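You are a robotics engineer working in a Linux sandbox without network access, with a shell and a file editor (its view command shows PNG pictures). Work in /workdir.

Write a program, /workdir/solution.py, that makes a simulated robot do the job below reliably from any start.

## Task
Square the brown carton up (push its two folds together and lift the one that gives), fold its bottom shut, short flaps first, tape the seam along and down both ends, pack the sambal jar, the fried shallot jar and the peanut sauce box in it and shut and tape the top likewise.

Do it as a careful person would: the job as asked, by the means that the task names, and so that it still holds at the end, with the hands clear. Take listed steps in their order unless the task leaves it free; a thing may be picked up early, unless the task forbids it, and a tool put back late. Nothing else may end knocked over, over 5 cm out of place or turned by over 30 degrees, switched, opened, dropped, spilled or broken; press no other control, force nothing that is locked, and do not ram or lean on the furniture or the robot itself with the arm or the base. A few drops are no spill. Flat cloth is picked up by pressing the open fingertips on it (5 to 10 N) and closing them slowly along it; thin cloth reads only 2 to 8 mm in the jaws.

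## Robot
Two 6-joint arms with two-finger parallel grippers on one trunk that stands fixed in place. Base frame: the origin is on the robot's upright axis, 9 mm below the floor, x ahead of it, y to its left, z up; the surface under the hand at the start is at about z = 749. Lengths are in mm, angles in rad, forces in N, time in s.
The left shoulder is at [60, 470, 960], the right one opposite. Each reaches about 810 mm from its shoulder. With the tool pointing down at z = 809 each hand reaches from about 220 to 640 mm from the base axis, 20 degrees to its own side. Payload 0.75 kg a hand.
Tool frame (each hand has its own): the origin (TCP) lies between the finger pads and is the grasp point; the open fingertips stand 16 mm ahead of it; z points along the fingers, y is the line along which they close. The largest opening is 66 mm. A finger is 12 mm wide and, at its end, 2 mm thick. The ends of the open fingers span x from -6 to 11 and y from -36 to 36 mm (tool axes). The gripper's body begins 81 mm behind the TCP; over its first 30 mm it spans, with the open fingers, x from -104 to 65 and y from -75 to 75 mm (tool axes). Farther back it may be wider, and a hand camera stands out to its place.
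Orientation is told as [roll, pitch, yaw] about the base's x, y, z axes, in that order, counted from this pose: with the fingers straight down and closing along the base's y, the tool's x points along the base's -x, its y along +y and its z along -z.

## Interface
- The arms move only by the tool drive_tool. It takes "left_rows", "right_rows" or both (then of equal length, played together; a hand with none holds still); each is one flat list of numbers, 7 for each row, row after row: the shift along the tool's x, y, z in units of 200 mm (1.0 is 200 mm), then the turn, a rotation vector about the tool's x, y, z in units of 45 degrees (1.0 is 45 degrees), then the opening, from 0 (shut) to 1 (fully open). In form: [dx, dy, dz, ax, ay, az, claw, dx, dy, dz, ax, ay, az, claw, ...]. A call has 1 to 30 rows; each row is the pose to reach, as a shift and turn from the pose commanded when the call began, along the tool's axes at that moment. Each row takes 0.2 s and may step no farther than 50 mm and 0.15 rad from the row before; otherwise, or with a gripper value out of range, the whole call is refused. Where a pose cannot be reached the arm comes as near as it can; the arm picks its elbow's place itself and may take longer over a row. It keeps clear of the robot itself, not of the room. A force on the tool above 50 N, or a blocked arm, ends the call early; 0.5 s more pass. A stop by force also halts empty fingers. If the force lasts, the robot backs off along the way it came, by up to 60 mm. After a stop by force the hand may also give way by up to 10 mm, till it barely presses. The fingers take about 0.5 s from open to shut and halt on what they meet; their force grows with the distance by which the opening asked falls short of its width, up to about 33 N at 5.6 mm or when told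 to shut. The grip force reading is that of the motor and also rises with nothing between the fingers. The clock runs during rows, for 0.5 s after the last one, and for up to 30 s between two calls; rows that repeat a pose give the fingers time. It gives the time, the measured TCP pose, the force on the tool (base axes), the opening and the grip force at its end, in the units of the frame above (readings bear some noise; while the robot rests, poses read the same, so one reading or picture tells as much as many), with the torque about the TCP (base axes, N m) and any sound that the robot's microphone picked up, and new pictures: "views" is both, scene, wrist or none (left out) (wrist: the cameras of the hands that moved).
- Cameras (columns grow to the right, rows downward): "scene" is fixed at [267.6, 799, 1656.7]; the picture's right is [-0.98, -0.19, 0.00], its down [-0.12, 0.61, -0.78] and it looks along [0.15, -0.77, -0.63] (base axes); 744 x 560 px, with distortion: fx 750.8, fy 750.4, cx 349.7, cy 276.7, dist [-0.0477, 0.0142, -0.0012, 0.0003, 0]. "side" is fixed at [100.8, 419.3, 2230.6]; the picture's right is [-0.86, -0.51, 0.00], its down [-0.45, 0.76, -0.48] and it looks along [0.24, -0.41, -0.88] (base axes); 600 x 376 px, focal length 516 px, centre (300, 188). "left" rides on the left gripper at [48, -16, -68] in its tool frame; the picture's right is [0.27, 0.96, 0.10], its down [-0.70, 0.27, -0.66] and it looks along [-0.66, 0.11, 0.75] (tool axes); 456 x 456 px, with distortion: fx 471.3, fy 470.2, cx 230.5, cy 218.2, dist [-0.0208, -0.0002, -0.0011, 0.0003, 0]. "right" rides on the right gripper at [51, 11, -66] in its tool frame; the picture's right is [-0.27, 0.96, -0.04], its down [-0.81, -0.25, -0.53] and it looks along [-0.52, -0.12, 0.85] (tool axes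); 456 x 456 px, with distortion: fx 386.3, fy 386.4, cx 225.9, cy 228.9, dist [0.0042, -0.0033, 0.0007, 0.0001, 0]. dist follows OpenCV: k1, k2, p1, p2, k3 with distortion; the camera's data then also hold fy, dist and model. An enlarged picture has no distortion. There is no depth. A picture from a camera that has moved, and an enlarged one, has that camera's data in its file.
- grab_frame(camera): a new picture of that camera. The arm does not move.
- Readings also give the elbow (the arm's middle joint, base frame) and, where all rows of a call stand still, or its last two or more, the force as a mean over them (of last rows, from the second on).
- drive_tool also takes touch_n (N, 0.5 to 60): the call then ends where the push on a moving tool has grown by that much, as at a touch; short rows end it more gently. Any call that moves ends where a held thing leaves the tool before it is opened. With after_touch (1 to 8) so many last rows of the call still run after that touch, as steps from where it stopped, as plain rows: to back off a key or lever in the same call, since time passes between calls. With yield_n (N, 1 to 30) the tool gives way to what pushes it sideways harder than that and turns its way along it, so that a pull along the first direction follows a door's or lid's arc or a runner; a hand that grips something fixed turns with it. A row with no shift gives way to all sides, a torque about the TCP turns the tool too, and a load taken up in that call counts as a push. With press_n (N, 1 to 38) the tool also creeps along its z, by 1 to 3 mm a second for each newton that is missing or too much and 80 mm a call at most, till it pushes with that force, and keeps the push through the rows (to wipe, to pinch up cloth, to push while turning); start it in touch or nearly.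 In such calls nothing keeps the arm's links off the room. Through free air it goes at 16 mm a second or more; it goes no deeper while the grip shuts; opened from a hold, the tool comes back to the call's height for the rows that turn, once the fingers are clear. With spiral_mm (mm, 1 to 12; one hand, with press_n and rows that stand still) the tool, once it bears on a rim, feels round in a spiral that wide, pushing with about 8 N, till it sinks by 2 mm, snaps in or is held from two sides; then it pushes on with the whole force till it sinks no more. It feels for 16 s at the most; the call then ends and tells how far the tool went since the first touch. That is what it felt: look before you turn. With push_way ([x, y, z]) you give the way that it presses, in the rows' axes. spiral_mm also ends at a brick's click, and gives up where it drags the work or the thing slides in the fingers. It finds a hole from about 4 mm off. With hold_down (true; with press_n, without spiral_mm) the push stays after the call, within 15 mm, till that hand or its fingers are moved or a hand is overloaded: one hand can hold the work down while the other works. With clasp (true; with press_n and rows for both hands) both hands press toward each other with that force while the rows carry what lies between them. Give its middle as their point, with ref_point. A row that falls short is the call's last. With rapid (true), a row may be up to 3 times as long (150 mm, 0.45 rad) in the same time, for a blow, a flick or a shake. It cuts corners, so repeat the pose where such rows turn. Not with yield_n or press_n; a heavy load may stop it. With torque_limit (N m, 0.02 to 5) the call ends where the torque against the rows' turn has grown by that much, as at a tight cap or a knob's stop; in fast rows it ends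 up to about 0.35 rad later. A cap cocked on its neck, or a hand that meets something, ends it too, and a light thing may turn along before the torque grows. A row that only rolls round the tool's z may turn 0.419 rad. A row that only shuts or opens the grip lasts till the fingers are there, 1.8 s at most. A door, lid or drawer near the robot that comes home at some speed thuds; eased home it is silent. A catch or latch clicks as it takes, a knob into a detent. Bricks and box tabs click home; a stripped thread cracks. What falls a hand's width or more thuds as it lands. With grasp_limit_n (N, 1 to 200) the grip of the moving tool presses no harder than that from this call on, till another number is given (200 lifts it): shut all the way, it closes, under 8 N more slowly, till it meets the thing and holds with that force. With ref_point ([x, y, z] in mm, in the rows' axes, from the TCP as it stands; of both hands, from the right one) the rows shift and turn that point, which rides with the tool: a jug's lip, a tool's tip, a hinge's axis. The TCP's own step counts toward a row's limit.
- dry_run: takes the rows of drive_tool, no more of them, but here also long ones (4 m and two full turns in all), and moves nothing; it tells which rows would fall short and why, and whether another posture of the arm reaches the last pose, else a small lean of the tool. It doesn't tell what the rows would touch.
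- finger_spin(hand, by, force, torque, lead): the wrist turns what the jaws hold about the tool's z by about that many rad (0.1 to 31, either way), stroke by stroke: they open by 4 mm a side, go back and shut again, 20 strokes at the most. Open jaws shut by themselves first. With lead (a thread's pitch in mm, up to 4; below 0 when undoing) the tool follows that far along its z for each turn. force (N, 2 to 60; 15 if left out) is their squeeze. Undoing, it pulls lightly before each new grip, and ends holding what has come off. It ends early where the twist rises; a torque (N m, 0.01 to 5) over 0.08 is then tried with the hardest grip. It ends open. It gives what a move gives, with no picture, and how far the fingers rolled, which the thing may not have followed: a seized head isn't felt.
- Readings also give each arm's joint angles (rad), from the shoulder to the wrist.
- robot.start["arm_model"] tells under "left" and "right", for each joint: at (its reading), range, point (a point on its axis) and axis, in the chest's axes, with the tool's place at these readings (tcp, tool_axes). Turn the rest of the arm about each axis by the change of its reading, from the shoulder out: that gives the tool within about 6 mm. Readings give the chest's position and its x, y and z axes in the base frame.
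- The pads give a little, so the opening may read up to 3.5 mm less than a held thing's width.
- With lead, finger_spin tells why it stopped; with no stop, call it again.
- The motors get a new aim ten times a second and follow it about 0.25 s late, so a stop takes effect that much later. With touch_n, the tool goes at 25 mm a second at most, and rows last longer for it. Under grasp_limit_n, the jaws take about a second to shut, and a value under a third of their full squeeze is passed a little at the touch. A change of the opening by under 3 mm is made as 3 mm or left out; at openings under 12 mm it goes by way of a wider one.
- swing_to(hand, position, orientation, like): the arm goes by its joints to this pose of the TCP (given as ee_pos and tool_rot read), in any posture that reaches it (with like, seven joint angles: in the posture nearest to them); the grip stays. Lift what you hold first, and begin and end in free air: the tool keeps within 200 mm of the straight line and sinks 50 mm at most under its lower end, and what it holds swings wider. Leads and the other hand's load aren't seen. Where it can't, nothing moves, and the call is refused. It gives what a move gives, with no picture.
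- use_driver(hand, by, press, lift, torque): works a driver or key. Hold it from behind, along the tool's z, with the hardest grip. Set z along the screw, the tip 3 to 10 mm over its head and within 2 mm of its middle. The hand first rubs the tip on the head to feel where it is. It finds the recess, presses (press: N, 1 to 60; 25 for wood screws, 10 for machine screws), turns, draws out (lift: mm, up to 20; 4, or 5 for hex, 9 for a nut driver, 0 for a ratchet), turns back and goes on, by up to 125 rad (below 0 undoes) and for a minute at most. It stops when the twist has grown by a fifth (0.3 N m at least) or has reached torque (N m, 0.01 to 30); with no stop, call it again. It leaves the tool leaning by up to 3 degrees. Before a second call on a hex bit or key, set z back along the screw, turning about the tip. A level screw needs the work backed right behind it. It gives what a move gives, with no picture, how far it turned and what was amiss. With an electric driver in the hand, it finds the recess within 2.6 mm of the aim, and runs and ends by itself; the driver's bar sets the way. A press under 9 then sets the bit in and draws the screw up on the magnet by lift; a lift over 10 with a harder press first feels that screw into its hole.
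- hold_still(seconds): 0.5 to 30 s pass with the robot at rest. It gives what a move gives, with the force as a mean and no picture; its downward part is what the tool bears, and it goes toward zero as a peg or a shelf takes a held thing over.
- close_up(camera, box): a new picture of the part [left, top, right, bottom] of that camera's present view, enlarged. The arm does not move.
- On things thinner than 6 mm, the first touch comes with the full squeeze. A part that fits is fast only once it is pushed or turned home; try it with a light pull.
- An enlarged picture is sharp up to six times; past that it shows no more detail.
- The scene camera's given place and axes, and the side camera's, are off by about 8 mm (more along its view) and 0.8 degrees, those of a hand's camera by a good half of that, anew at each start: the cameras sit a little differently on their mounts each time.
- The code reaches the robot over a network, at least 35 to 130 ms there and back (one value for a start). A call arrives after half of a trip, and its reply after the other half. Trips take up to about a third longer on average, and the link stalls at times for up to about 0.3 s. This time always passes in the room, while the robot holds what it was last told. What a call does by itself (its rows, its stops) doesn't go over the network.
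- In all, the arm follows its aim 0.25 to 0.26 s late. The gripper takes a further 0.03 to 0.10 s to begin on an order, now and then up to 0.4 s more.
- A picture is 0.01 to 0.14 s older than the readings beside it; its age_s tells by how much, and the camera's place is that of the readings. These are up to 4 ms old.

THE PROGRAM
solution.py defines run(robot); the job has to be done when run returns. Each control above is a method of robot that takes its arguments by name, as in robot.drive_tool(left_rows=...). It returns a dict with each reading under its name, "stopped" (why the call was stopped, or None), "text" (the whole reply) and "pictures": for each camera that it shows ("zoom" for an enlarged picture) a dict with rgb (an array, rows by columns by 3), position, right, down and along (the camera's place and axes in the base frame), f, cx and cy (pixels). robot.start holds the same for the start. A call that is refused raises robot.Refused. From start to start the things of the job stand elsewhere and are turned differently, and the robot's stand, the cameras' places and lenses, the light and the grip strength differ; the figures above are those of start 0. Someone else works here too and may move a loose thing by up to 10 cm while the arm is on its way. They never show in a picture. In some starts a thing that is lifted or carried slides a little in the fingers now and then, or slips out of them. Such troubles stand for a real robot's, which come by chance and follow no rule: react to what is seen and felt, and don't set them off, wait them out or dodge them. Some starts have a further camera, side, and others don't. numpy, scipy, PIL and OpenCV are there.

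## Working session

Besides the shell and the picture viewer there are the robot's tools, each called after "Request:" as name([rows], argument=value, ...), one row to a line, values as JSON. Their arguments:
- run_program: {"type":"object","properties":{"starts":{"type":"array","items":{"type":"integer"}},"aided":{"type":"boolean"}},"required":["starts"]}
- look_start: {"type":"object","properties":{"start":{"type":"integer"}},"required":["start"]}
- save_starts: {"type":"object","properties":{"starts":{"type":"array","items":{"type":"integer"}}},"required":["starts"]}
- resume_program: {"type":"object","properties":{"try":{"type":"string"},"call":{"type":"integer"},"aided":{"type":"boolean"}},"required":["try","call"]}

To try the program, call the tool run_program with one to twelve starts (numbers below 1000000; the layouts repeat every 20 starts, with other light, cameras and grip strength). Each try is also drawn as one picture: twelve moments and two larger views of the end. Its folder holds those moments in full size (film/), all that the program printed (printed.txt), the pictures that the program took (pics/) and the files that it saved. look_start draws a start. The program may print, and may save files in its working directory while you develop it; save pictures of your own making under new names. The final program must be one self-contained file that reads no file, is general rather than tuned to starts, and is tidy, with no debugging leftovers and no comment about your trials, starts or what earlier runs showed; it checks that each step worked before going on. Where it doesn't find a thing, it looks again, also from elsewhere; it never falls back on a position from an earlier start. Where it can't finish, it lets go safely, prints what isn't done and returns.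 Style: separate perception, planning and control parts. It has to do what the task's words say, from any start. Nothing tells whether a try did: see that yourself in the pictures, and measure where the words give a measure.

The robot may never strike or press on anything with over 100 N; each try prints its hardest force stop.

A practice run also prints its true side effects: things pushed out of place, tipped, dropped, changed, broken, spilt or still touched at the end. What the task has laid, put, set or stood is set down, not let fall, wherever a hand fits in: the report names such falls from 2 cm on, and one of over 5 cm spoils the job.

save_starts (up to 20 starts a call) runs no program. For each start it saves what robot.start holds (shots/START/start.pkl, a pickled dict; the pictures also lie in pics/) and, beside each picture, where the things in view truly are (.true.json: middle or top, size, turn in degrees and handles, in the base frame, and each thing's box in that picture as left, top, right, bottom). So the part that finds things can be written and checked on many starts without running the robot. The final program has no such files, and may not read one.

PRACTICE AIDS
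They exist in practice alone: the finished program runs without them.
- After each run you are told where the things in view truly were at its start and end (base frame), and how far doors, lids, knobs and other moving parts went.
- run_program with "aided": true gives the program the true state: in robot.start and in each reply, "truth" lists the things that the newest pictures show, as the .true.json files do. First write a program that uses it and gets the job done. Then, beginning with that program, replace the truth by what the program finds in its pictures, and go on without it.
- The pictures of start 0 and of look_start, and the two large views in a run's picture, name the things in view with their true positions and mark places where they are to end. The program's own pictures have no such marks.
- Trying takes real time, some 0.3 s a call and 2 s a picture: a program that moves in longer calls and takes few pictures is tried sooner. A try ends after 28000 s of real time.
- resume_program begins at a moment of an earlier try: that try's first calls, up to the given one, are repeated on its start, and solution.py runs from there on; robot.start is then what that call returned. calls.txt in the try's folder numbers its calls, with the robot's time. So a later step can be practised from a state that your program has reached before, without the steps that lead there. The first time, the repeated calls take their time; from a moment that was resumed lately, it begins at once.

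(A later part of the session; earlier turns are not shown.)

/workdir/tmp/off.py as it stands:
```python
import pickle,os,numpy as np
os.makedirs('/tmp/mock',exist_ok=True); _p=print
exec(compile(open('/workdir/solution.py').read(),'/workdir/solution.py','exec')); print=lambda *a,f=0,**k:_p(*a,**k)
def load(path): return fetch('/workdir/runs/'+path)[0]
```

Request:
run_program(starts=[120,121,122,123,124,125,126,127,128,129,130,131])

```text
start 120: the program ran to its end; ended at 1481 s after 769 calls; force stops 0; side effects: none; picture: runs/083_start120/film.png
truly, at the start (base frame, mm): brown carton middle [470.0, -225.0, 750.0], turned -113.0 degrees; sambal jar middle [459.0, 84.0, 785.0], turned -77.0 degrees; brown carton inside top [431.0, -209.0, 822.0], turned -113.0 degrees; fried shallot jar middle [437.0, -6.0, 785.0], turned -99.0 degrees; peanut sauce box middle [567.0, 11.0, 768.0], turned -53.0 degrees; brown carton front bottom flap middle [393.0, -193.0, 750.0], turned to 0.0 degrees (shut 90.0, open 0.0); brown carton left bottom flap middle [408.0, -166.0, 757.0], turned to 0.0 degrees (shut 90.0, open 0.0); brown carton back bottom flap middle [338.0, -321.0, 759.0], turned to 0.0 degrees (shut 90.0, open 0.0); brown carton left wall middle [482.0, -198.0, 757.0], turned to 2.0 degrees (shut 90.0, open 0.0); brown carton right bottom flap middle [330.0, -351.0, 753.0], turned to -0.0 degrees (shut 90.0, open 0.0); brown carton back wall middle [415.0, -354.0, 759.0], turned to 178.0 degrees (shut 90.0, open 0.0); brown carton right wall middle [403.0, -382.0, 753.0], turned to 2.0 degrees (shut 90.0, open 0.0); brown carton left top flap middle [555.0, -229.0, 757.0], turned to 0.0 degrees (shut 90.0, open 0.0); brown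 carton front top flap middle [547.0, -258.0, 750.0], turned to 0.0 degrees (shut 90.0, open 0.0); brown carton back top flap middle [492.0, -387.0, 759.0], turned to 0.0 degrees (shut 90.0, open 0.0); brown carton right top flap middle [477.0, -413.0, 753.0], turned to -0.0 degrees (shut 90.0, open 0.0)
truly, at the end (base frame, mm): brown carton middle [469.0, -26.0, 798.0], turned -64.0 degrees; sambal jar middle [420.0, -129.0, 792.0], turned -97.0 degrees; brown carton inside top [405.0, -58.0, 756.0], turned -64.0 degrees; fried shallot jar middle [359.0, -3.0, 792.0], turned 68.0 degrees; peanut sauce box middle [395.0, -62.0, 771.0], turned -154.0 degrees; red tape gun middle [512.0, -608.0, 778.0], turned 52.0 degrees
truly, parts that move: brown carton front bottom flap turns from 90 (shut) to 0 (open) degrees: 0 at the start, 0 to 90.4 on the way, 90 at the end; brown carton left bottom flap turns from 90 (shut) to 0 (open) degrees: 0 at the start, 0 to 99.1 on the way, 89.7 at the end; brown carton back bottom flap turns from 90 (shut) to 0 (open) degrees: 0 at the start, 0 to 90.3 on the way, 90 at the end; brown carton left wall turns from 90 (shut) to 0 (open) degrees: 2 at the start, 2 to 135 on the way, 89.8 at the end; brown carton right bottom flap turns from 90 (shut) to 0 (open) degrees: -0 at the start, -0 to 99.2 on the way, 89.7 at the end; brown carton back wall turns from 90 (shut) to 0 (open) degrees: 178 at the start, 45 to 178 on the way, 90.2 at the end; brown carton right wall turns from 90 (shut) to 0 (open) degrees: 2 at the start, 2 to 135 on the way, 89.8 at the end; brown carton left top flap turns from 90 (shut) to 0 (open) degrees: 0 at the start, 0 to 99.2 on the way, 89.9 at the end
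Trying to pack the jars and the box: the peanut sauce box is not where it was
Done: the carton is packed and taped shut.

start 121: the program ran to its end; ended at 1409 s after 688 calls; force stops 0; side effects: none; picture: runs/083_start121/film.png
truly, at the start (base frame, mm): brown carton middle [431.0, -157.0, 732.0], turned -104.0 degrees; sambal jar middle [399.0, 157.0, 767.0], turned -88.0 degrees; brown carton inside top [390.0, -147.0, 804.0], turned -104.0 degrees; fried shallot jar middle [419.0, 230.0, 767.0], turned -68.0 degrees; peanut sauce box middle [544.0, 101.0, 750.0], turned 100.0 degrees; brown carton back bottom flap middle [317.0, -273.0, 741.0], turned to 0.0 degrees (shut 90.0, open 0.0); brown carton left bottom flap middle [361.0, -109.0, 738.0], turned to 0.0 degrees (shut 90.0, open 0.0); brown carton front bottom flap middle [350.0, -137.0, 732.0], turned to 0.0 degrees (shut 90.0, open 0.0); brown carton left wall middle [438.0, -128.0, 738.0], turned to 2.0 degrees (shut 90.0, open 0.0); brown carton back wall middle [398.0, -293.0, 741.0], turned to 178.0 degrees (shut 90.0, open 0.0); brown carton left top flap middle [516.0, -146.0, 738.0], turned to 0.0 degrees (shut 90.0, open 0.0); brown carton back top flap middle [480.0, -313.0, 741.0], turned to 0.0 degrees (shut 90.0, open 0.0); brown carton front top flap middle [513.0, -177.0, 732.0], turned to 0.0 degrees (shut 90.0, open 0.0)
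truly, at the end (base frame, mm): brown carton middle [475.0, -27.0, 780.0], turned -64.0 degrees; sambal jar middle [428.0, -132.0, 774.0], turned -109.0 degrees; brown carton inside top [411.0, -58.0, 738.0], turned -64.0 degrees; fried shallot jar middle [372.0, -11.0, 774.0], turned 112.0 degrees; peanut sauce box middle [400.0, -65.0, 754.0], turned 26.0 degrees; red tape gun middle [537.0, -552.0, 759.0], turned 57.0 degrees
truly, parts that move: brown carton back bottom flap turns from 90 (shut) to 0 (open) degrees: 0 at the start, 0 to 90.3 on the way, 90 at the end; brown carton left bottom flap turns from 90 (shut) to 0 (open) degrees: 0 at the start, 0 to 99.1 on the way, 89.7 at the end; brown carton front bottom flap turns from 90 (shut) to 0 (open) degrees: 0 at the start, 0 to 90.3 on the way, 90 at the end; brown carton left wall turns from 90 (shut) to 0 (open) degrees: 2 at the start, 2 to 135 on the way, 89.8 at the end; brown carton back wall turns from 90 (shut) to 0 (open) degrees: 178 at the start, 45 to 178 on the way, 90.2 at the end; brown carton left top flap turns from 90 (shut) to 0 (open) degrees: 0 at the start, 0 to 98.8 on the way, 89.9 at the end; brown carton back top flap turns from 90 (shut) to 0 (open) degrees: 0 at the start, -104.1 to 90.4 on the way, 90.2 at the end; brown carton front top flap turns from 90 (shut) to 0 (open) degrees: 0 at the start, -0.9 to 90.3 on the way, 90.3 at the end
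Done: the carton is packed and taped shut.

start 122: the program ran to its end; ended at 1364 s after 761 calls; force stops 0; side effects: none; picture: runs/083_start122/film.png
truly, at the start (base frame, mm): brown carton middle [350.0, -175.0, 737.0], turned -85.0 degrees; sambal jar middle [372.0, 133.0, 772.0], turned -78.0 degrees; brown carton inside top [308.0, -178.0, 809.0], turned -85.0 degrees; fried shallot jar middle [344.0, 40.0, 772.0], turned -111.0 degrees; peanut sauce box middle [462.0, 79.0, 755.0], turned 114.0 degrees; brown carton back wall middle [361.0, -314.0, 746.0], turned to 178.0 degrees (shut 90.0, open 0.0); brown carton back top flap middle [445.0, -308.0, 746.0], turned to 0.0 degrees (shut 90.0, open 0.0); brown carton right wall middle [364.0, -345.0, 740.0], turned to 2.0 degrees (shut 90.0, open 0.0); brown carton right top flap middle [444.0, -338.0, 740.0], turned to -0.0 degrees (shut 90.0, open 0.0); brown carton back bottom flap middle [278.0, -321.0, 746.0], turned to 0.0 degrees (shut 90.0, open 0.0); brown carton left wall middle [348.0, -145.0, 744.0], turned to 2.0 degrees (shut 90.0, open 0.0); brown carton front top flap middle [434.0, -168.0, 737.0], turned to 0.0 degrees (shut 90.0, open 0.0); brown carton right bottom flap middle [284.0, -351.0, 740.0], turned to -0.0 degrees (shut 90.0, open 0.0); brown carton left top flap middle [428.0, -139.0, 744.0], turned to 0.0 degrees (shut 90.0, open 0.0); brown carton left bottom flap middle [268.0, -151.0, 744.0], turned to 0.0 degrees (shut 90.0, open 0.0); brown carton front bottom flap middle [267.0, -182.0, 737.0], turned to 0.0 degrees (shut 90.0, open 0.0)
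truly, at the end (base frame, mm): brown carton middle [476.0, 5.0, 786.0], turned -90.0 degrees; sambal jar middle [320.0, 357.0, 772.0], turned -54.0 degrees; brown carton inside top [404.0, 5.0, 743.0], turned -90.0 degrees; fried shallot jar middle [280.0, 274.0, 772.0], turned -96.0 degrees; peanut sauce box middle [448.0, 298.0, 755.0], turned 174.0 degrees; red tape gun middle [341.0, -575.0, 765.0], turned 25.0 degrees
truly, parts that move: brown carton back wall turns from 90 (shut) to 0 (open) degrees: 178 at the start, 46.2 to 178 on the way, 90.1 at the end; brown carton back top flap turns from 90 (shut) to 0 (open) degrees: 0 at the start, -103.1 to 1.1 on the way, -60.9 at the end; brown carton right wall turns from 90 (shut) to 0 (open) degrees: 2 at the start, 2 to 133.8 on the way, 89.9 at the end; brown carton right top flap turns from 90 (shut) to 0 (open) degrees: -0 at the start, -0 to -0 on the way, -0 at the end; brown carton back bottom flap turns from 90 (shut) to 0 (open) degrees: 0 at the start, 0 to 90.3 on the way, 89.9 at the end; brown carton left wall turns from 90 (shut) to 0 (open) degrees: 2 at the start, 2 to 133.8 on the way, 89.9 at the end; brown carton front top flap turns from 90 (shut) to 0 (open) degrees: 0 at the start, -0.7 to 4.9 on the way, 0 at the end; brown carton right bottom flap turns from 90 (shut) to 0 (open) degrees: -0 at the start, -0 to 98.7 on the way, 89.7 at the end
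Trying to pack the jars and the box: the peanut sauce box cannot be set down where it should
Trying to pack the jars and the box: the peanut sauce box cannot be set down where it should
Trying to pack the jars and the box: the peanut sauce box cannot be set down where it should
Trying to pack the jars and the box: the peanut sauce box cannot be set down where it should
Trying to pack the jars and the box: the peanut sauce box cannot be set down where it should
Trying to pack the jars and the box: the peanut sauce box cannot be set down where it should
Trying to pack the jars and the box: the peanut sauce box cannot be set down where it should
Trying to pack the jars and the box: the peanut sauce box cannot be set down where it should
Giving up, as 8 tries to pack the jars and the box failed. Not done: pack the jars and the box, fold its top shut, tape its top, put the tape gun back, take the hands clear.

start 123: the program ran to its end; ended at 1418 s after 753 calls; force stops 0; side effects: none; picture: runs/083_start123/film.png
truly, at the start (base frame, mm): brown carton middle [388.0, 18.0, 748.0], turned -61.0 degrees; sambal jar middle [327.0, 201.0, 783.0], turned -98.0 degrees; brown carton inside top [351.0, -2.0, 819.0], turned -61.0 degrees; fried shallot jar middle [276.0, 249.0, 783.0], turned -99.0 degrees; peanut sauce box middle [472.0, 241.0, 766.0], turned 111.0 degrees; brown carton left bottom flap middle [303.0, 6.0, 754.0], turned to 0.0 degrees (shut 90.0, open 0.0); checked tea towel middle [552.0, 524.0, 769.0], its own corners [[517.0, 593.0, 747.0], [633.0, 598.0, 747.0], [559.0, 464.0, 747.0], [419.0, 485.0, 747.0]], 21% lying open; brown carton front bottom flap middle [314.0, -23.0, 748.0], turned to 0.0 degrees (shut 90.0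, open 0.0); brown carton left wall middle [373.0, 44.0, 754.0], turned to 2.0 degrees (shut 90.0, open 0.0); brown carton back bottom flap middle [382.0, -145.0, 757.0], turned to 0.0 degrees (shut 90.0, open 0.0); brown carton back wall middle [455.0, -105.0, 757.0], turned to 178.0 degrees (shut 90.0, open 0.0); brown carton left top flap middle [443.0, 83.0, 754.0], turned to 0.0 degrees (shut 90.0, open 0.0); brown carton front top flap middle [461.0, 58.0, 748.0], turned to 0.0 degrees (shut 90.0, open 0.0); brown carton back top flap middle [529.0, -64.0, 757.0], turned to 0.0 degrees (shut 90.0, open 0.0); red tape gun middle [492.0, -331.0, 775.0], turned 65.0 degrees
truly, at the end (base frame, mm): brown carton middle [491.0, 12.0, 796.0], turned -88.0 degrees; sambal jar middle [404.0, -61.0, 790.0], turned -111.0 degrees; brown carton inside top [419.0, 9.0, 754.0], turned -88.0 degrees; fried shallot jar middle [399.0, 70.0, 790.0], turned 38.0 degrees; peanut sauce box middle [405.0, 6.0, 770.0], turned 2.0 degrees; checked tea towel middle [552.0, 524.0, 769.0], its own corners [[517.0, 593.0, 747.0], [633.0, 598.0, 747.0], [559.0, 464.0, 747.0], [419.0, 485.0, 747.0]], 21% lying open
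truly, parts that move: brown carton left bottom flap turns from 90 (shut) to 0 (open) degrees: 0 at the start, 0 to 98.6 on the way, 89.7 at the end; brown carton front bottom flap turns from 90 (shut) to 0 (open) degrees: 0 at the start, 0 to 90.4 on the way, 90 at the end; brown carton left wall turns from 90 (shut) to 0 (open) degrees: 2 at the start, 2 to 135 on the way, 89.8 at the end; brown carton back bottom flap turns from 90 (shut) to 0 (open) degrees: 0 at the start, 0 to 90.3 on the way, 90 at the end; brown carton back wall turns from 90 (shut) to 0 (open) degrees: 178 at the start, 45 to 178 on the way, 90.2 at the end; brown carton left top flap turns from 90 (shut) to 0 (open) degrees: 0 at the start, -0.4 to 98.4 on the way, 89.9 at the end; brown carton front top flap turns from 90 (shut) to 0 (open) degrees: 0 at the start, -1.7 to 90.3 on the way, 90.3 at the end; brown carton back top flap turns from 90 (shut) to 0 (open) degrees: 0 at the start, -103.3 to 90.4 on the way, 90.2 at the end
Done: the carton is packed and taped shut.

start 124: the program ran to its end; ended at 1652 s after 860 calls; force stops 0; side effects: none; picture: runs/083_start124/film.png
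truly, at the start (base frame, mm): brown carton middle [438.0, -217.0, 751.0], turned -86.0 degrees; sambal jar middle [454.0, 25.0, 786.0], turned -90.0 degrees; brown carton inside top [396.0, -219.0, 823.0], turned -86.0 degrees; fried shallot jar middle [457.0, 158.0, 786.0], turned -119.0 degrees; peanut sauce box middle [579.0, 29.0, 769.0], turned 149.0 degrees; brown carton back bottom flap middle [363.0, -361.0, 760.0], turned to 0.0 degrees (shut 90.0, open 0.0); brown carton back wall middle [447.0, -356.0, 760.0], turned to 178.0 degrees (shut 90.0, open 0.0); brown carton front bottom flap middle [355.0, -222.0, 751.0], turned to 0.0 degrees (shut 90.0, open 0.0); brown carton left bottom flap middle [357.0, -191.0, 757.0], turned to 0.0 degrees (shut 90.0, open 0.0); brown carton left wall middle [437.0, -187.0, 757.0], turned to 2.0 degrees (shut 90.0, open 0.0); brown carton back top flap middle [531.0, -351.0, 760.0], turned to 0.0 degrees (shut 90.0, open 0.0); brown carton left top flap middle [516.0, -182.0, 757.0], turned to 0.0 degrees (shut 90.0, open 0.0); brown carton front top flap middle [522.0, -211.0, 751.0], turned to 0.0 degrees (shut 90.0, open 0.0); carton leaflet middle [786.0, -236.0, 882.0], turned -117.0 degrees
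truly, at the end (base frame, mm): brown carton middle [476.0, -25.0, 799.0], turned -63.0 degrees; sambal jar middle [427.0, -128.0, 793.0], turned -106.0 degrees; brown carton inside top [412.0, -57.0, 757.0], turned -63.0 degrees; fried shallot jar middle [368.0, -8.0, 793.0], turned 36.0 degrees; peanut sauce box middle [402.0, -65.0, 772.0], turned 26.0 degrees; red tape gun middle [477.0, -641.0, 778.0], turned -25.0 degrees
truly, parts that move: brown carton back bottom flap turns from 90 (shut) to 0 (open) degrees: 0 at the start, 0 to 90.3 on the way, 90 at the end; brown carton back wall turns from 90 (shut) to 0 (open) degrees: 178 at the start, 45 to 178 on the way, 90.2 at the end; brown carton front bottom flap turns from 90 (shut) to 0 (open) degrees: 0 at the start, -22 to 90.3 on the way, 90 at the end; brown carton left bottom flap turns from 90 (shut) to 0 (open) degrees: 0 at the start, 0 to 99.5 on the way, 89.7 at the end; brown carton left wall turns from 90 (shut) to 0 (open) degrees: 2 at the start, 2 to 135 on the way, 89.8 at the end; brown carton back top flap turns from 90 (shut) to 0 (open) degrees: 0 at the start, -103.9 to 90.4 on the way, 90.2 at the end; brown carton left top flap turns from 90 (shut) to 0 (open) degrees: 0 at the start, 0 to 99.2 on the way, 89.9 at the end; brown carton front top flap turns from 90 (shut) to 0 (open) degrees: 0 at the start, -1.8 to 90.3 on the way, 90.2 at the end
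Trying to fold its bottom shut: a long flap does not go down
Done: the carton is packed and taped shut.

start 125: the program ran to its end; ended at 1373 s after 693 calls; force stops 0; side effects: none; picture: runs/083_start125/film.png
truly, at the start (base frame, mm): brown carton middle [361.0, -191.0, 734.0], turned -95.0 degrees; sambal jar middle [304.0, 53.0, 767.0], turned -99.0 degrees; brown carton inside top [319.0, -188.0, 806.0], turned -95.0 degrees; fried shallot jar middle [327.0, 185.0, 767.0], turned -88.0 degrees; peanut sauce box middle [487.0, 69.0, 753.0], turned 48.0 degrees; brown carton back top flap middle [433.0, -338.0, 743.0], turned to 0.0 degrees (shut 90.0, open 0.0); brown carton back wall middle [349.0, -331.0, 743.0], turned to 178.0 degrees (shut 90.0, open 0.0); brown carton front top flap middle [445.0, -198.0, 734.0], turned to 0.0 degrees (shut 90.0, open 0.0); brown carton back bottom flap middle [266.0, -324.0, 743.0], turned to 0.0 degrees (shut 90.0, open 0.0); brown carton left top flap middle [443.0, -168.0, 740.0], turned to 0.0 degrees (shut 90.0, open 0.0); brown carton left wall middle [364.0, -161.0, 740.0], turned to 2.0 degrees (shut 90.0, open 0.0); brown carton front bottom flap middle [278.0, -184.0, 734.0], turned to 0.0 degrees (shut 90.0, open 0.0); brown carton left bottom flap middle [284.0, -155.0, 740.0], turned to 0.0 degrees (shut 90.0, open 0.0); carton leaflet middle [686.0, -357.0, 865.0], turned -112.0 degrees; red tape gun middle [316.0, -561.0, 761.0], turned 31.0 degrees
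truly, at the end (base frame, mm): brown carton middle [479.0, -26.0, 782.0], turned -64.0 degrees; sambal jar middle [430.0, -128.0, 774.0], turned -35.0 degrees; brown carton inside top [414.0, -57.0, 740.0], turned -64.0 degrees; fried shallot jar middle [371.0, -6.0, 774.0], turned 76.0 degrees; peanut sauce box middle [407.0, -63.0, 757.0], turned -153.0 degrees; red tape gun middle [315.0, -558.0, 761.0], turned 30.0 degrees
truly, parts that move: brown carton back top flap turns from 90 (shut) to 0 (open) degrees: 0 at the start, -103 to 90.4 on the way, 90.2 at the end; brown carton back wall turns from 90 (shut) to 0 (open) degrees: 178 at the start, 45 to 178 on the way, 90.2 at the end; brown carton front top flap turns from 90 (shut) to 0 (open) degrees: 0 at the start, -1.8 to 90.3 on the way, 90.2 at the end; brown carton back bottom flap turns from 90 (shut) to 0 (open) degrees: 0 at the start, 0 to 90.3 on the way, 90 at the end; brown carton left top flap turns from 90 (shut) to 0 (open) degrees: 0 at the start, -0.6 to 99.1 on the way, 89.9 at the end; brown carton left wall turns from 90 (shut) to 0 (open) degrees: 2 at the start, 2 to 135 on the way, 89.8 at the end; brown carton front bottom flap turns from 90 (shut) to 0 (open) degrees: 0 at the start, 0 to 90.4 on the way, 90 at the end; brown carton left bottom flap turns from 90 (shut) to 0 (open) degrees: 0 at the start, 0 to 99.3 on the way, 89.7 at the end
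Trying to pack the jars and the box: the sambal jar is not where it was
Done: the carton is packed and taped shut.

start 126: the program ran to its end; ended at 2967 s after 1490 calls; force stops 0; side effects: none; picture: runs/083_start126/film.png
truly, at the start (base frame, mm): brown carton middle [421.0, -303.0, 733.0], turned -120.0 degrees; sambal jar middle [389.0, 61.0, 768.0], turned -95.0 degrees; brown carton inside top [384.0, -282.0, 805.0], turned -120.0 degrees; fried shallot jar middle [373.0, -49.0, 768.0], turned -75.0 degrees; peanut sauce box middle [512.0, -50.0, 751.0], turned 99.0 degrees; brown carton back bottom flap middle [278.0, -382.0, 742.0], turned to 0.0 degrees (shut 90.0, open 0.0); brown carton back wall middle [350.0, -424.0, 742.0], turned to 178.0 degrees (shut 90.0, open 0.0); brown carton left bottom flap middle [366.0, -237.0, 739.0], turned to 0.0 degrees (shut 90.0, open 0.0); brown carton front bottom flap middle [348.0, -261.0, 733.0], turned to 0.0 degrees (shut 90.0, open 0.0); brown carton left wall middle [436.0, -277.0, 739.0], turned to 2.0 degrees (shut 90.0, open 0.0); brown carton right bottom flap middle [266.0, -410.0, 735.0], turned to -0.0 degrees (shut 90.0, open 0.0); brown carton right wall middle [335.0, -450.0, 735.0], turned to 2.0 degrees (shut 90.0, open 0.0); brown carton back top flap middle [423.0, -466.0, 742.0], turned to 0.0 degrees (shut 90.0, open 0.0); brown carton left top flap middle [505.0, -317.0, 739.0], turned to 0.0 degrees (shut 90.0, open 0.0); brown carton front top flap middle [493.0, -345.0, 733.0], turned to 0.0 degrees (shut 90.0, open 0.0); brown carton right top flap middle [404.0, -490.0, 735.0], turned to -0.0 degrees (shut 90.0, open 0.0)
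truly, at the end (base frame, mm): brown carton middle [476.0, -28.0, 781.0], turned -64.0 degrees; sambal jar middle [423.0, -124.0, 775.0], turned -138.0 degrees; brown carton inside top [411.0, -59.0, 739.0], turned -64.0 degrees; fried shallot jar middle [367.0, -7.0, 775.0], turned 100.0 degrees; peanut sauce box middle [399.0, -65.0, 754.0], turned 26.0 degrees; red tape gun middle [343.0, -708.0, 760.0], turned -47.0 degrees
truly, parts that move: brown carton back bottom flap turns from 90 (shut) to 0 (open) degrees: 0 at the start, 0 to 90.3 on the way, 90 at the end; brown carton back wall turns from 90 (shut) to 0 (open) degrees: 178 at the start, 45 to 178 on the way, 90.2 at the end; brown carton left bottom flap turns from 90 (shut) to 0 (open) degrees: 0 at the start, 0 to 98.8 on the way, 89.7 at the end; brown carton front bottom flap turns from 90 (shut) to 0 (open) degrees: 0 at the start, 0 to 90.4 on the way, 90 at the end; brown carton left wall turns from 90 (shut) to 0 (open) degrees: 2 at the start, 2 to 135 on the way, 89.8 at the end; brown carton right bottom flap turns from 90 (shut) to 0 (open) degrees: -0 at the start, -0 to 99.2 on the way, 89.7 at the end; brown carton right wall turns from 90 (shut) to 0 (open) degrees: 2 at the start, 2 to 135 on the way, 89.8 at the end; brown carton back top flap turns from 90 (shut) to 0 (open) degrees: 0 at the start, -104.6 to 90.4 on the way, 90.2 at the end
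Trying to find the things: the cameras do not agree on the flat carton
Trying to find the things: the cameras do not agree on the flat carton
Trying to find the things: the cameras do not agree on the flat carton
Trying to find the things: the cameras do not agree on the flat carton
Done: the carton is packed and taped shut.

start 127: the program ran to its end; ended at 1434 s after 736 calls; force stops 0; side effects: none; picture: runs/083_start127/film.png
truly, at the start (base frame, mm): brown carton middle [512.0, -233.0, 744.0], turned -97.0 degrees; sambal jar middle [480.0, 160.0, 777.0], turned -151.0 degrees; brown carton inside top [470.0, -228.0, 816.0], turned -97.0 degrees; fried shallot jar middle [423.0, 6.0, 777.0], turned -118.0 degrees; peanut sauce box middle [560.0, 37.0, 762.0], turned 111.0 degrees; brown carton back bottom flap middle [411.0, -361.0, 753.0], turned to 0.0 degrees (shut 90.0, open 0.0); brown carton left bottom flap middle [437.0, -193.0, 751.0], turned to 0.0 degrees (shut 90.0, open 0.0); brown carton front bottom flap middle [429.0, -222.0, 744.0], turned to 0.0 degrees (shut 90.0, open 0.0); brown carton back wall middle [495.0, -372.0, 753.0], turned to 178.0 degrees (shut 90.0, open 0.0); brown carton left wall middle [516.0, -203.0, 751.0], turned to 2.0 degrees (shut 90.0, open 0.0); brown carton back top flap middle [578.0, -382.0, 753.0], turned to 0.0 degrees (shut 90.0, open 0.0); brown carton left top flap middle [595.0, -213.0, 751.0], turned to 0.0 degrees (shut 90.0, open 0.0); brown carton front top flap middle [595.0, -244.0, 744.0], turned to 0.0 degrees (shut 90.0, open 0.0); red tape gun middle [500.0, -546.0, 771.0], turned -10.0 degrees
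truly, at the end (base frame, mm): brown carton middle [472.0, -31.0, 792.0], turned -64.0 degrees; sambal jar middle [423.0, -137.0, 785.0], turned -179.0 degrees; brown carton inside top [408.0, -63.0, 750.0], turned -64.0 degrees; fried shallot jar middle [367.0, -11.0, 785.0], turned 53.0 degrees; peanut sauce box middle [398.0, -69.0, 765.0], turned 27.0 degrees; red tape gun middle [519.0, -550.0, 771.0], turned -10.0 degrees
truly, parts that move: brown carton back bottom flap turns from 90 (shut) to 0 (open) degrees: 0 at the start, 0 to 90.3 on the way, 90 at the end; brown carton left bottom flap turns from 90 (shut) to 0 (open) degrees: 0 at the start, 0 to 99.3 on the way, 89.7 at the end; brown carton front bottom flap turns from 90 (shut) to 0 (open) degrees: 0 at the start, 0 to 90.3 on the way, 90 at the end; brown carton back wall turns from 90 (shut) to 0 (open) degrees: 178 at the start, 45 to 178 on the way, 90.4 at the end; brown carton left wall turns from 90 (shut) to 0 (open) degrees: 2 at the start, 2 to 135 on the way, 89.6 at the end; brown carton back top flap turns from 90 (shut) to 0 (open) degrees: 0 at the start, -102.3 to 90.4 on the way, 90.2 at the end; brown carton left top flap turns from 90 (shut) to 0 (open) degrees: 0 at the start, -0.4 to 99 on the way, 89.9 at the end; brown carton front top flap turns from 90 (shut) to 0 (open) degrees: 0 at the start, -2.6 to 90.3 on the way, 90.3 at the end
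Trying to pack the jars and the box: stopped in row 5 (left hand): the held thing left the tool; the commanded pose is now the measured one
Done: the carton is packed and taped shut.

start 128: the program ran to its end; ended at 1401 s after 751 calls; force stops 0; side effects: none; picture: runs/083_start128/film.png
truly, at the start (base frame, mm): brown carton middle [393.0, -310.0, 750.0], turned -87.0 degrees; sambal jar middle [392.0, -70.0, 784.0], turned -83.0 degrees; brown carton inside top [351.0, -312.0, 821.0], turned -87.0 degrees; fried shallot jar middle [473.0, 34.0, 784.0], turned -104.0 degrees; peanut sauce box middle [548.0, -51.0, 768.0], turned -120.0 degrees; brown carton front bottom flap middle [309.0, -314.0, 750.0], turned to 0.0 degrees (shut 90.0, open 0.0); brown carton left bottom flap middle [312.0, -284.0, 756.0], turned to 0.0 degrees (shut 90.0, open 0.0); brown carton back bottom flap middle [316.0, -454.0, 759.0], turned to 0.0 degrees (shut 90.0, open 0.0); brown carton left wall middle [391.0, -280.0, 756.0], turned to 2.0 degrees (shut 90.0, open 0.0); brown carton back wall middle [400.0, -450.0, 759.0], turned to 178.0 degrees (shut 90.0, open 0.0); brown carton left top flap middle [471.0, -276.0, 756.0], turned to 0.0 degrees (shut 90.0, open 0.0); brown carton front top flap middle [477.0, -306.0, 750.0], turned to 0.0 degrees (shut 90.0, open 0.0); brown carton back top flap middle [483.0, -446.0, 759.0], turned to 0.0 degrees (shut 90.0, open 0.0); red tape gun middle [438.0, -643.0, 777.0], turned 12.0 degrees
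truly, at the end (base frame, mm): brown carton middle [474.0, -22.0, 798.0], turned -64.0 degrees; sambal jar middle [423.0, -122.0, 792.0], turned -88.0 degrees; fried shallot jar middle [365.0, -4.0, 792.0], turned 58.0 degrees; peanut sauce box middle [401.0, -60.0, 771.0], turned 27.0 degrees; red tape gun middle [444.0, -645.0, 777.0], turned 10.0 degrees
truly, parts that move: brown carton front bottom flap turns from 90 (shut) to 0 (open) degrees: 0 at the start, 0 to 90.4 on the way, 90 at the end; brown carton left bottom flap turns from 90 (shut) to 0 (open) degrees: 0 at the start, 0 to 98.7 on the way, 89.7 at the end; brown carton back bottom flap turns from 90 (shut) to 0 (open) degrees: 0 at the start, 0 to 90.3 on the way, 90 at the end; brown carton left wall turns from 90 (shut) to 0 (open) degrees: 2 at the start, 2 to 135 on the way, 89.7 at the end; brown carton back wall turns from 90 (shut) to 0 (open) degrees: 178 at the start, 45 to 178 on the way, 90.3 at the end; brown carton left top flap turns from 90 (shut) to 0 (open) degrees: 0 at the start, 0 to 98.5 on the way, 89.9 at the end; brown carton front top flap turns from 90 (shut) to 0 (open) degrees: 0 at the start, -1 to 90.3 on the way, 90.3 at the end; brown carton back top flap turns from 90 (shut) to 0 (open) degrees: 0 at the start, -105.3 to 90.4 on the way, 90.2 at the end
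Done: the carton is packed and taped shut.

start 129: the program ran to its end; ended at 1416 s after 715 calls; force stops 0; side effects: none; picture: runs/083_start129/film.png
truly, at the start (base frame, mm): brown carton middle [458.0, -267.0, 742.0], turned -107.0 degrees; sambal jar middle [460.0, -77.0, 779.0], turned -101.0 degrees; brown carton inside top [418.0, -255.0, 814.0], turned -107.0 degrees; fried shallot jar middle [497.0, 16.0, 779.0], turned -116.0 degrees; peanut sauce box middle [620.0, -63.0, 759.0], turned -11.0 degrees; brown carton back bottom flap middle [337.0, -377.0, 751.0], turned to 0.0 degrees (shut 90.0, open 0.0); brown carton front bottom flap middle [378.0, -243.0, 742.0], turned to 0.0 degrees (shut 90.0, open 0.0); brown carton back wall middle [417.0, -401.0, 751.0], turned to 178.0 degrees (shut 90.0, open 0.0); brown carton left bottom flap middle [391.0, -215.0, 748.0], turned to 0.0 degrees (shut 90.0, open 0.0); brown carton left wall middle [467.0, -238.0, 748.0], turned to 2.0 degrees (shut 90.0, open 0.0); brown carton back top flap middle [498.0, -426.0, 751.0], turned to 0.0 degrees (shut 90.0, open 0.0); brown carton front top flap middle [538.0, -292.0, 742.0], turned to 0.0 degrees (shut 90.0, open 0.0); brown carton left top flap middle [543.0, -262.0, 748.0], turned to 0.0 degrees (shut 90.0, open 0.0)
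truly, at the end (base frame, mm): brown carton middle [472.0, -29.0, 790.0], turned -65.0 degrees; sambal jar middle [421.0, -130.0, 786.0], turned -110.0 degrees; brown carton inside top [407.0, -60.0, 748.0], turned -65.0 degrees; fried shallot jar middle [363.0, -6.0, 786.0], turned 46.0 degrees; peanut sauce box middle [391.0, -66.0, 762.0], turned 26.0 degrees; red tape gun middle [452.0, -697.0, 769.0], turned 52.0 degrees
truly, parts that move: brown carton back bottom flap turns from 90 (shut) to 0 (open) degrees: 0 at the start, 0 to 90.3 on the way, 90 at the end; brown carton front bottom flap turns from 90 (shut) to 0 (open) degrees: 0 at the start, 0 to 90.3 on the way, 90 at the end; brown carton back wall turns from 90 (shut) to 0 (open) degrees: 178 at the start, 45 to 178 on the way, 90.2 at the end; brown carton left bottom flap turns from 90 (shut) to 0 (open) degrees: 0 at the start, 0 to 99.3 on the way, 89.7 at the end; brown carton left wall turns from 90 (shut) to 0 (open) degrees: 2 at the start, 2 to 135 on the way, 89.8 at the end; brown carton back top flap turns from 90 (shut) to 0 (open) degrees: 0 at the start, -105.7 to 90.4 on the way, 90.2 at the end; brown carton front top flap turns from 90 (shut) to 0 (open) degrees: 0 at the start, -1.1 to 90.3 on the way, 90.2 at the end; brown carton left top flap turns from 90 (shut) to 0 (open) degrees: 0 at the start, 0 to 98.7 on the way, 89.9 at the end
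Trying to set the goods aside: stopped in row 6 (left hand): the held thing left the tool; the commanded pose is now the measured one
Done: the carton is packed and taped shut.

start 130: the program ran to its end; ended at 1407 s after 739 calls; force stops 0; side effects: none; picture: runs/083_start130/film.png
truly, at the start (base frame, mm): brown carton middle [448.0, -195.0, 740.0], turned -82.0 degrees; sambal jar middle [406.0, -7.0, 775.0], turned -87.0 degrees; brown carton inside top [407.0, -200.0, 812.0], turned -82.0 degrees; fried shallot jar middle [386.0, 179.0, 775.0], turned -113.0 degrees; peanut sauce box middle [515.0, 17.0, 757.0], turned 171.0 degrees; brown carton back bottom flap middle [384.0, -345.0, 749.0], turned to 0.0 degrees (shut 90.0, open 0.0); brown carton front bottom flap middle [365.0, -206.0, 740.0], turned to 0.0 degrees (shut 90.0, open 0.0); brown carton left bottom flap middle [365.0, -176.0, 746.0], turned to 0.0 degrees (shut 90.0, open 0.0); brown carton back wall middle [467.0, -333.0, 749.0], turned to 178.0 degrees (shut 90.0, open 0.0); brown carton left wall middle [444.0, -165.0, 746.0], turned to 2.0 degrees (shut 90.0, open 0.0); brown carton back top flap middle [550.0, -322.0, 749.0], turned to 0.0 degrees (shut 90.0, open 0.0); brown carton left top flap middle [524.0, -154.0, 746.0], turned to 0.0 degrees (shut 90.0, open 0.0); brown carton front top flap middle [531.0, -183.0, 740.0], turned to 0.0 degrees (shut 90.0, open 0.0); red tape gun middle [469.0, -599.0, 767.0], turned 7.0 degrees
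truly, at the end (base frame, mm): brown carton middle [478.0, -35.0, 788.0], turned -65.0 degrees; sambal jar middle [428.0, -139.0, 783.0], turned -127.0 degrees; brown carton inside top [413.0, -65.0, 746.0], turned -65.0 degrees; fried shallot jar middle [371.0, -17.0, 782.0], turned 45.0 degrees; peanut sauce box middle [400.0, -72.0, 760.0], turned 26.0 degrees; red tape gun middle [471.0, -603.0, 767.0], turned 6.0 degrees
truly, parts that move: brown carton back bottom flap turns from 90 (shut) to 0 (open) degrees: 0 at the start, 0 to 90.3 on the way, 90 at the end; brown carton front bottom flap turns from 90 (shut) to 0 (open) degrees: 0 at the start, 0 to 90.3 on the way, 90 at the end; brown carton left bottom flap turns from 90 (shut) to 0 (open) degrees: 0 at the start, 0 to 99 on the way, 89.7 at the end; brown carton back wall turns from 90 (shut) to 0 (open) degrees: 178 at the start, 45 to 178 on the way, 90.3 at the end; brown carton left wall turns from 90 (shut) to 0 (open) degrees: 2 at the start, 2 to 135 on the way, 89.7 at the end; brown carton back top flap turns from 90 (shut) to 0 (open) degrees: 0 at the start, -103.5 to 90.4 on the way, 90.2 at the end; brown carton left top flap turns from 90 (shut) to 0 (open) degrees: 0 at the start, 0 to 98.9 on the way, 89.9 at the end; brown carton front top flap turns from 90 (shut) to 0 (open) degrees: 0 at the start, -0.8 to 90.3 on the way, 90.3 at the end
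Trying to tape its top: the tape does not take
Done: the carton is packed and taped shut.

start 131: the program ran to its end; ended at 1891 s after 999 calls; force stops 0; side effects: none; picture: runs/083_start131/film.png
truly, at the start (base frame, mm): brown carton middle [401.0, -71.0, 749.0], turned -68.0 degrees; sambal jar middle [391.0, 219.0, 785.0], turned -80.0 degrees; brown carton inside top [362.0, -87.0, 821.0], turned -68.0 degrees; fried shallot jar middle [372.0, 146.0, 785.0], turned -81.0 degrees; peanut sauce box middle [507.0, 186.0, 768.0], turned 49.0 degrees; brown carton left bottom flap middle [316.0, -73.0, 756.0], turned to 0.0 degrees (shut 90.0, open 0.0); brown carton front bottom flap middle [324.0, -102.0, 749.0], turned to 0.0 degrees (shut 90.0, open 0.0); brown carton left wall middle [390.0, -43.0, 756.0], turned to 2.0 degrees (shut 90.0, open 0.0); brown carton left top flap middle [464.0, -13.0, 756.0], turned to 0.0 degrees (shut 90.0, open 0.0); brown carton back bottom flap middle [376.0, -232.0, 758.0], turned to 0.0 degrees (shut 90.0, open 0.0); brown carton front top flap middle [479.0, -40.0, 749.0], turned to 0.0 degrees (shut 90.0, open 0.0); brown carton back wall middle [453.0, -201.0, 758.0], turned to 178.0 degrees (shut 90.0, open 0.0); brown carton back top flap middle [531.0, -170.0, 758.0], turned to 0.0 degrees (shut 90.0, open 0.0)
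truly, at the end (base frame, mm): brown carton middle [476.0, -28.0, 797.0], turned -64.0 degrees; sambal jar middle [429.0, -132.0, 792.0], turned -107.0 degrees; brown carton inside top [411.0, -59.0, 755.0], turned -64.0 degrees; fried shallot jar middle [381.0, -6.0, 792.0], turned 79.0 degrees; peanut sauce box middle [406.0, -67.0, 772.0], turned -154.0 degrees; red tape gun middle [534.0, -502.0, 777.0], turned -1.0 degrees
truly, parts that move: brown carton left bottom flap turns from 90 (shut) to 0 (open) degrees: 0 at the start, 0 to 99.3 on the way, 89.7 at the end; brown carton front bottom flap turns from 90 (shut) to 0 (open) degrees: 0 at the start, 0 to 90.4 on the way, 90 at the end; brown carton left wall turns from 90 (shut) to 0 (open) degrees: 2 at the start, 2 to 135 on the way, 89.9 at the end; brown carton left top flap turns from 90 (shut) to 0 (open) degrees: 0 at the start, 0 to 99.4 on the way, 89.9 at the end; brown carton back bottom flap turns from 90 (shut) to 0 (open) degrees: 0 at the start, 0 to 90.3 on the way, 90 at the end; brown carton front top flap turns from 90 (shut) to 0 (open) degrees: 0 at the start, -1.2 to 90.3 on the way, 90.2 at the end; brown carton back wall turns from 90 (shut) to 0 (open) degrees: 178 at the start, 45 to 178 on the way, 90.1 at the end; brown carton back top flap turns from 90 (shut) to 0 (open) degrees: 0 at the start, -5.2 to 90.3 on the way, 90.2 at the end
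Trying to pack the jars and the box: the sambal jar cannot be set down where it should
Trying to pack the jars and the box: the sambal jar cannot be set down where it should
Trying to pack the jars and the box: the sambal jar cannot be set down where it should
Trying to pack the jars and the box: the sambal jar cannot be set down where it should
Trying to pack the jars and the box: a way of the left hand is out of its reach
Trying to pack the jars and the box: the fried shallot jar cannot be set down where it should
Trying to pack the jars and the box: the fried shallot jar cannot be set down where it should
Done: the carton is packed and taped shut.
```

```bash
cd /workdir; ls runs/083_start122 runs/083_start122/film; ls runs/083_start122/pics | grep png | tail -30 | tr '\n' ' '; cat mont.py; cat tmp/u.py tmp/t2.py
```

```text
runs/083_start122:
calls.txt
film
film.png
pics
printed.txt
solution.py

runs/083_start122/film:
00_0s.png
01_35s.png
02_81s.png
03_161s.png
04_227s.png
05_322s.png
06_456s.png
07_633s.png
08_833s.png
09_1035s.png
10_1215s.png
11_1364s.png
746_left.png 749_right.png 750_zoom.png 756_left.png 758_right.png 759_zoom.png 762_left.png 763_zoom.png 765_left.png 766_zoom.png 767_zoom.png 769_right.png 770_zoom.png 775_left.png 776_right.png 777_zoom.png 778_zoom.png 788_left.png 791_right.png 792_zoom.png 798_left.png 800_right.png 801_zoom.png 804_left.png 805_zoom.png 807_left.png 808_zoom.png 809_zoom.png 811_right.png 812_zoom.png import sys,glob
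from PIL import Image, ImageDraw
def mont(files,out,cols=3,w=None):
    ims=[Image.open(f).convert('RGB') for f in files]
    if w: ims=[i.resize((w,int(i.height*w/i.width))) for i in ims]
    W=max(i.width for i in ims);H=max(i.height for i in ims)
    rows=(len(ims)+cols-1)//cols
    m=Image.new('RGB',(W*cols,H*rows))
    for k,(i,f) in enumerate(zip(ims,files)):
        ImageDraw.Draw(i).text((3,3),f.split('/')[-1],fill=(255,255,0))
        m.paste(i,((k%cols)*W,(k//cols)*H))
    m.save(out)
if __name__=='__main__':
    mont(sys.argv[4:],sys.argv[1],int(sys.argv[2]),int(sys.argv[3]))
exec(open('/workdir/tmp/t2.py').read()); import json
def uview(job,run,name):
    p=f'/workdir/runs/{run}/pics/{name}'; d=json.load(open(p+'.json')); d['rgb']=cv2.imread(p+'.png')[...,::-1]; cam=name.split('_')[1]; C=job.eyes.cameras
    if cam=='zoom': cam=min(C.wide,key=lambda n:norm(C.wide[n].told[:3,3]-d['position']))
    v=View(d,cam)
    if cam in HANDS:
        arm=job.rig.arms[cam]; P=v.told@inv(C.on_tool[cam]); q=arm.joints(P); q=arm.postures(P)[0] if q is None else q
        v.joints=arm.ideal_joints(P,q); C.place(v); clear=np.ones(v.rgb.shape[:2],np.uint8); F=arm.links(v.joints)
        for link,sp in arm.parts(66)[-2:]: v.cover(clear,apply(F[link],sp[:,:3]),sp[:,3]+3)
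        v.set_clear(clear)
    return C.place(v)
exec(open('/workdir/tmp/off.py').read()); import glob
def tgood(d,n):
    t=d['truth'][n]; return Good(n,d['off']@planar(*t['centre'][:2],t['foot_top_z'][0],rad(t['yaw'])*('box' in n)),vec(*t['size']),'jar' in n)
def tgun(d):
    t=d['truth']['red tape gun']; return Gun(d['off']@planar(*t['centre'][:2],t['foot_top_z'][0],rad(t['yaw'])))
def err(a,b,per=2*np.pi): return f"({a.pose[0,3]-b.pose[0,3]:.1f},{a.pose[1,3]-b.pose[1,3]:.1f},{deg(wrap(heading(a.pose[:,0])-heading(b.pose[:,0]),per)):.1f})"
def crop(v,things,size=300,others=()):
    W=[Wire(t) for t in things]; px=v.project(W[0].points); lo,hi=px.min(0),px.max(0); c=(lo+hi)/2; h=(hi-lo).max()*.62; k=size/(2*h)
    im=cv2.warpAffine(v.rgb[...,::-1].copy(),np.array([[k,0,size/2-k*c[0]],[0,k,size/2-k*c[1]]]),(size,size),flags=cv2.INTER_CUBIC)
    for w,col in zip(W,((255,0,0),(0,255,0))):
        for a in (v.project(w.points[w.seen(v,others)&v.shows(w.points)])-c)*k+size/2: cv2.circle(im,tuple(np.round(a).astype(int)),1,col,-1)
    return im
def sheet(ims,cols,name='/workdir/tmp/v.png'):
    ims=ims+[0*ims[0]]*(-len(ims)%cols); cv2.imwrite(name,np.vstack([np.hstack(ims[i:i+cols]) for i in range(0,len(ims),cols)]))
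def tcart(d):
    K=d['true']; K=replace(K,pose=d['off']@K.pose); b=K.base(d['scene'].table)
    return Carton.lying(b,K.skew) if K.pose[2,2]<.7 else Carton(b@shift(0,0,50 if K.pose[2,3]-b[2,3]<80 else Carton.RIM),K.flaps,K.skew)
def planpic(V,z,corner,boxes,cell=3.):
    plan=Plan(vec(500,-150,z),(350,800),cell); st=np.array([np.where(v.shows(plan.points)[...,None],plan.draw(v,v.rgb).astype(float),np.nan) for v in V])
    import warnings; warnings.simplefilter('ignore'); im=np.nan_to_num(np.nanmean(st,0)).astype(np.uint8)[...,::-1].copy()
    px=lambda P:np.int32((np.array(P)[:,:2]-plan.points[0,0,:2])/cell)
    cv2.polylines(im,[px(apply(corner,[(600,0,0),(0,0,0),(0,-1300,0)]))],False,(0,255,0))
    for b in boxes: cv2.polylines(im,[px(b.corners()[[0,2,6,4]])],True,(255,0,0)); cv2.putText(im,str(int(2*b.half[2])),tuple(px([b.pose[:3,3]])[0]),0,.4,(255,0,0))
    return im
```

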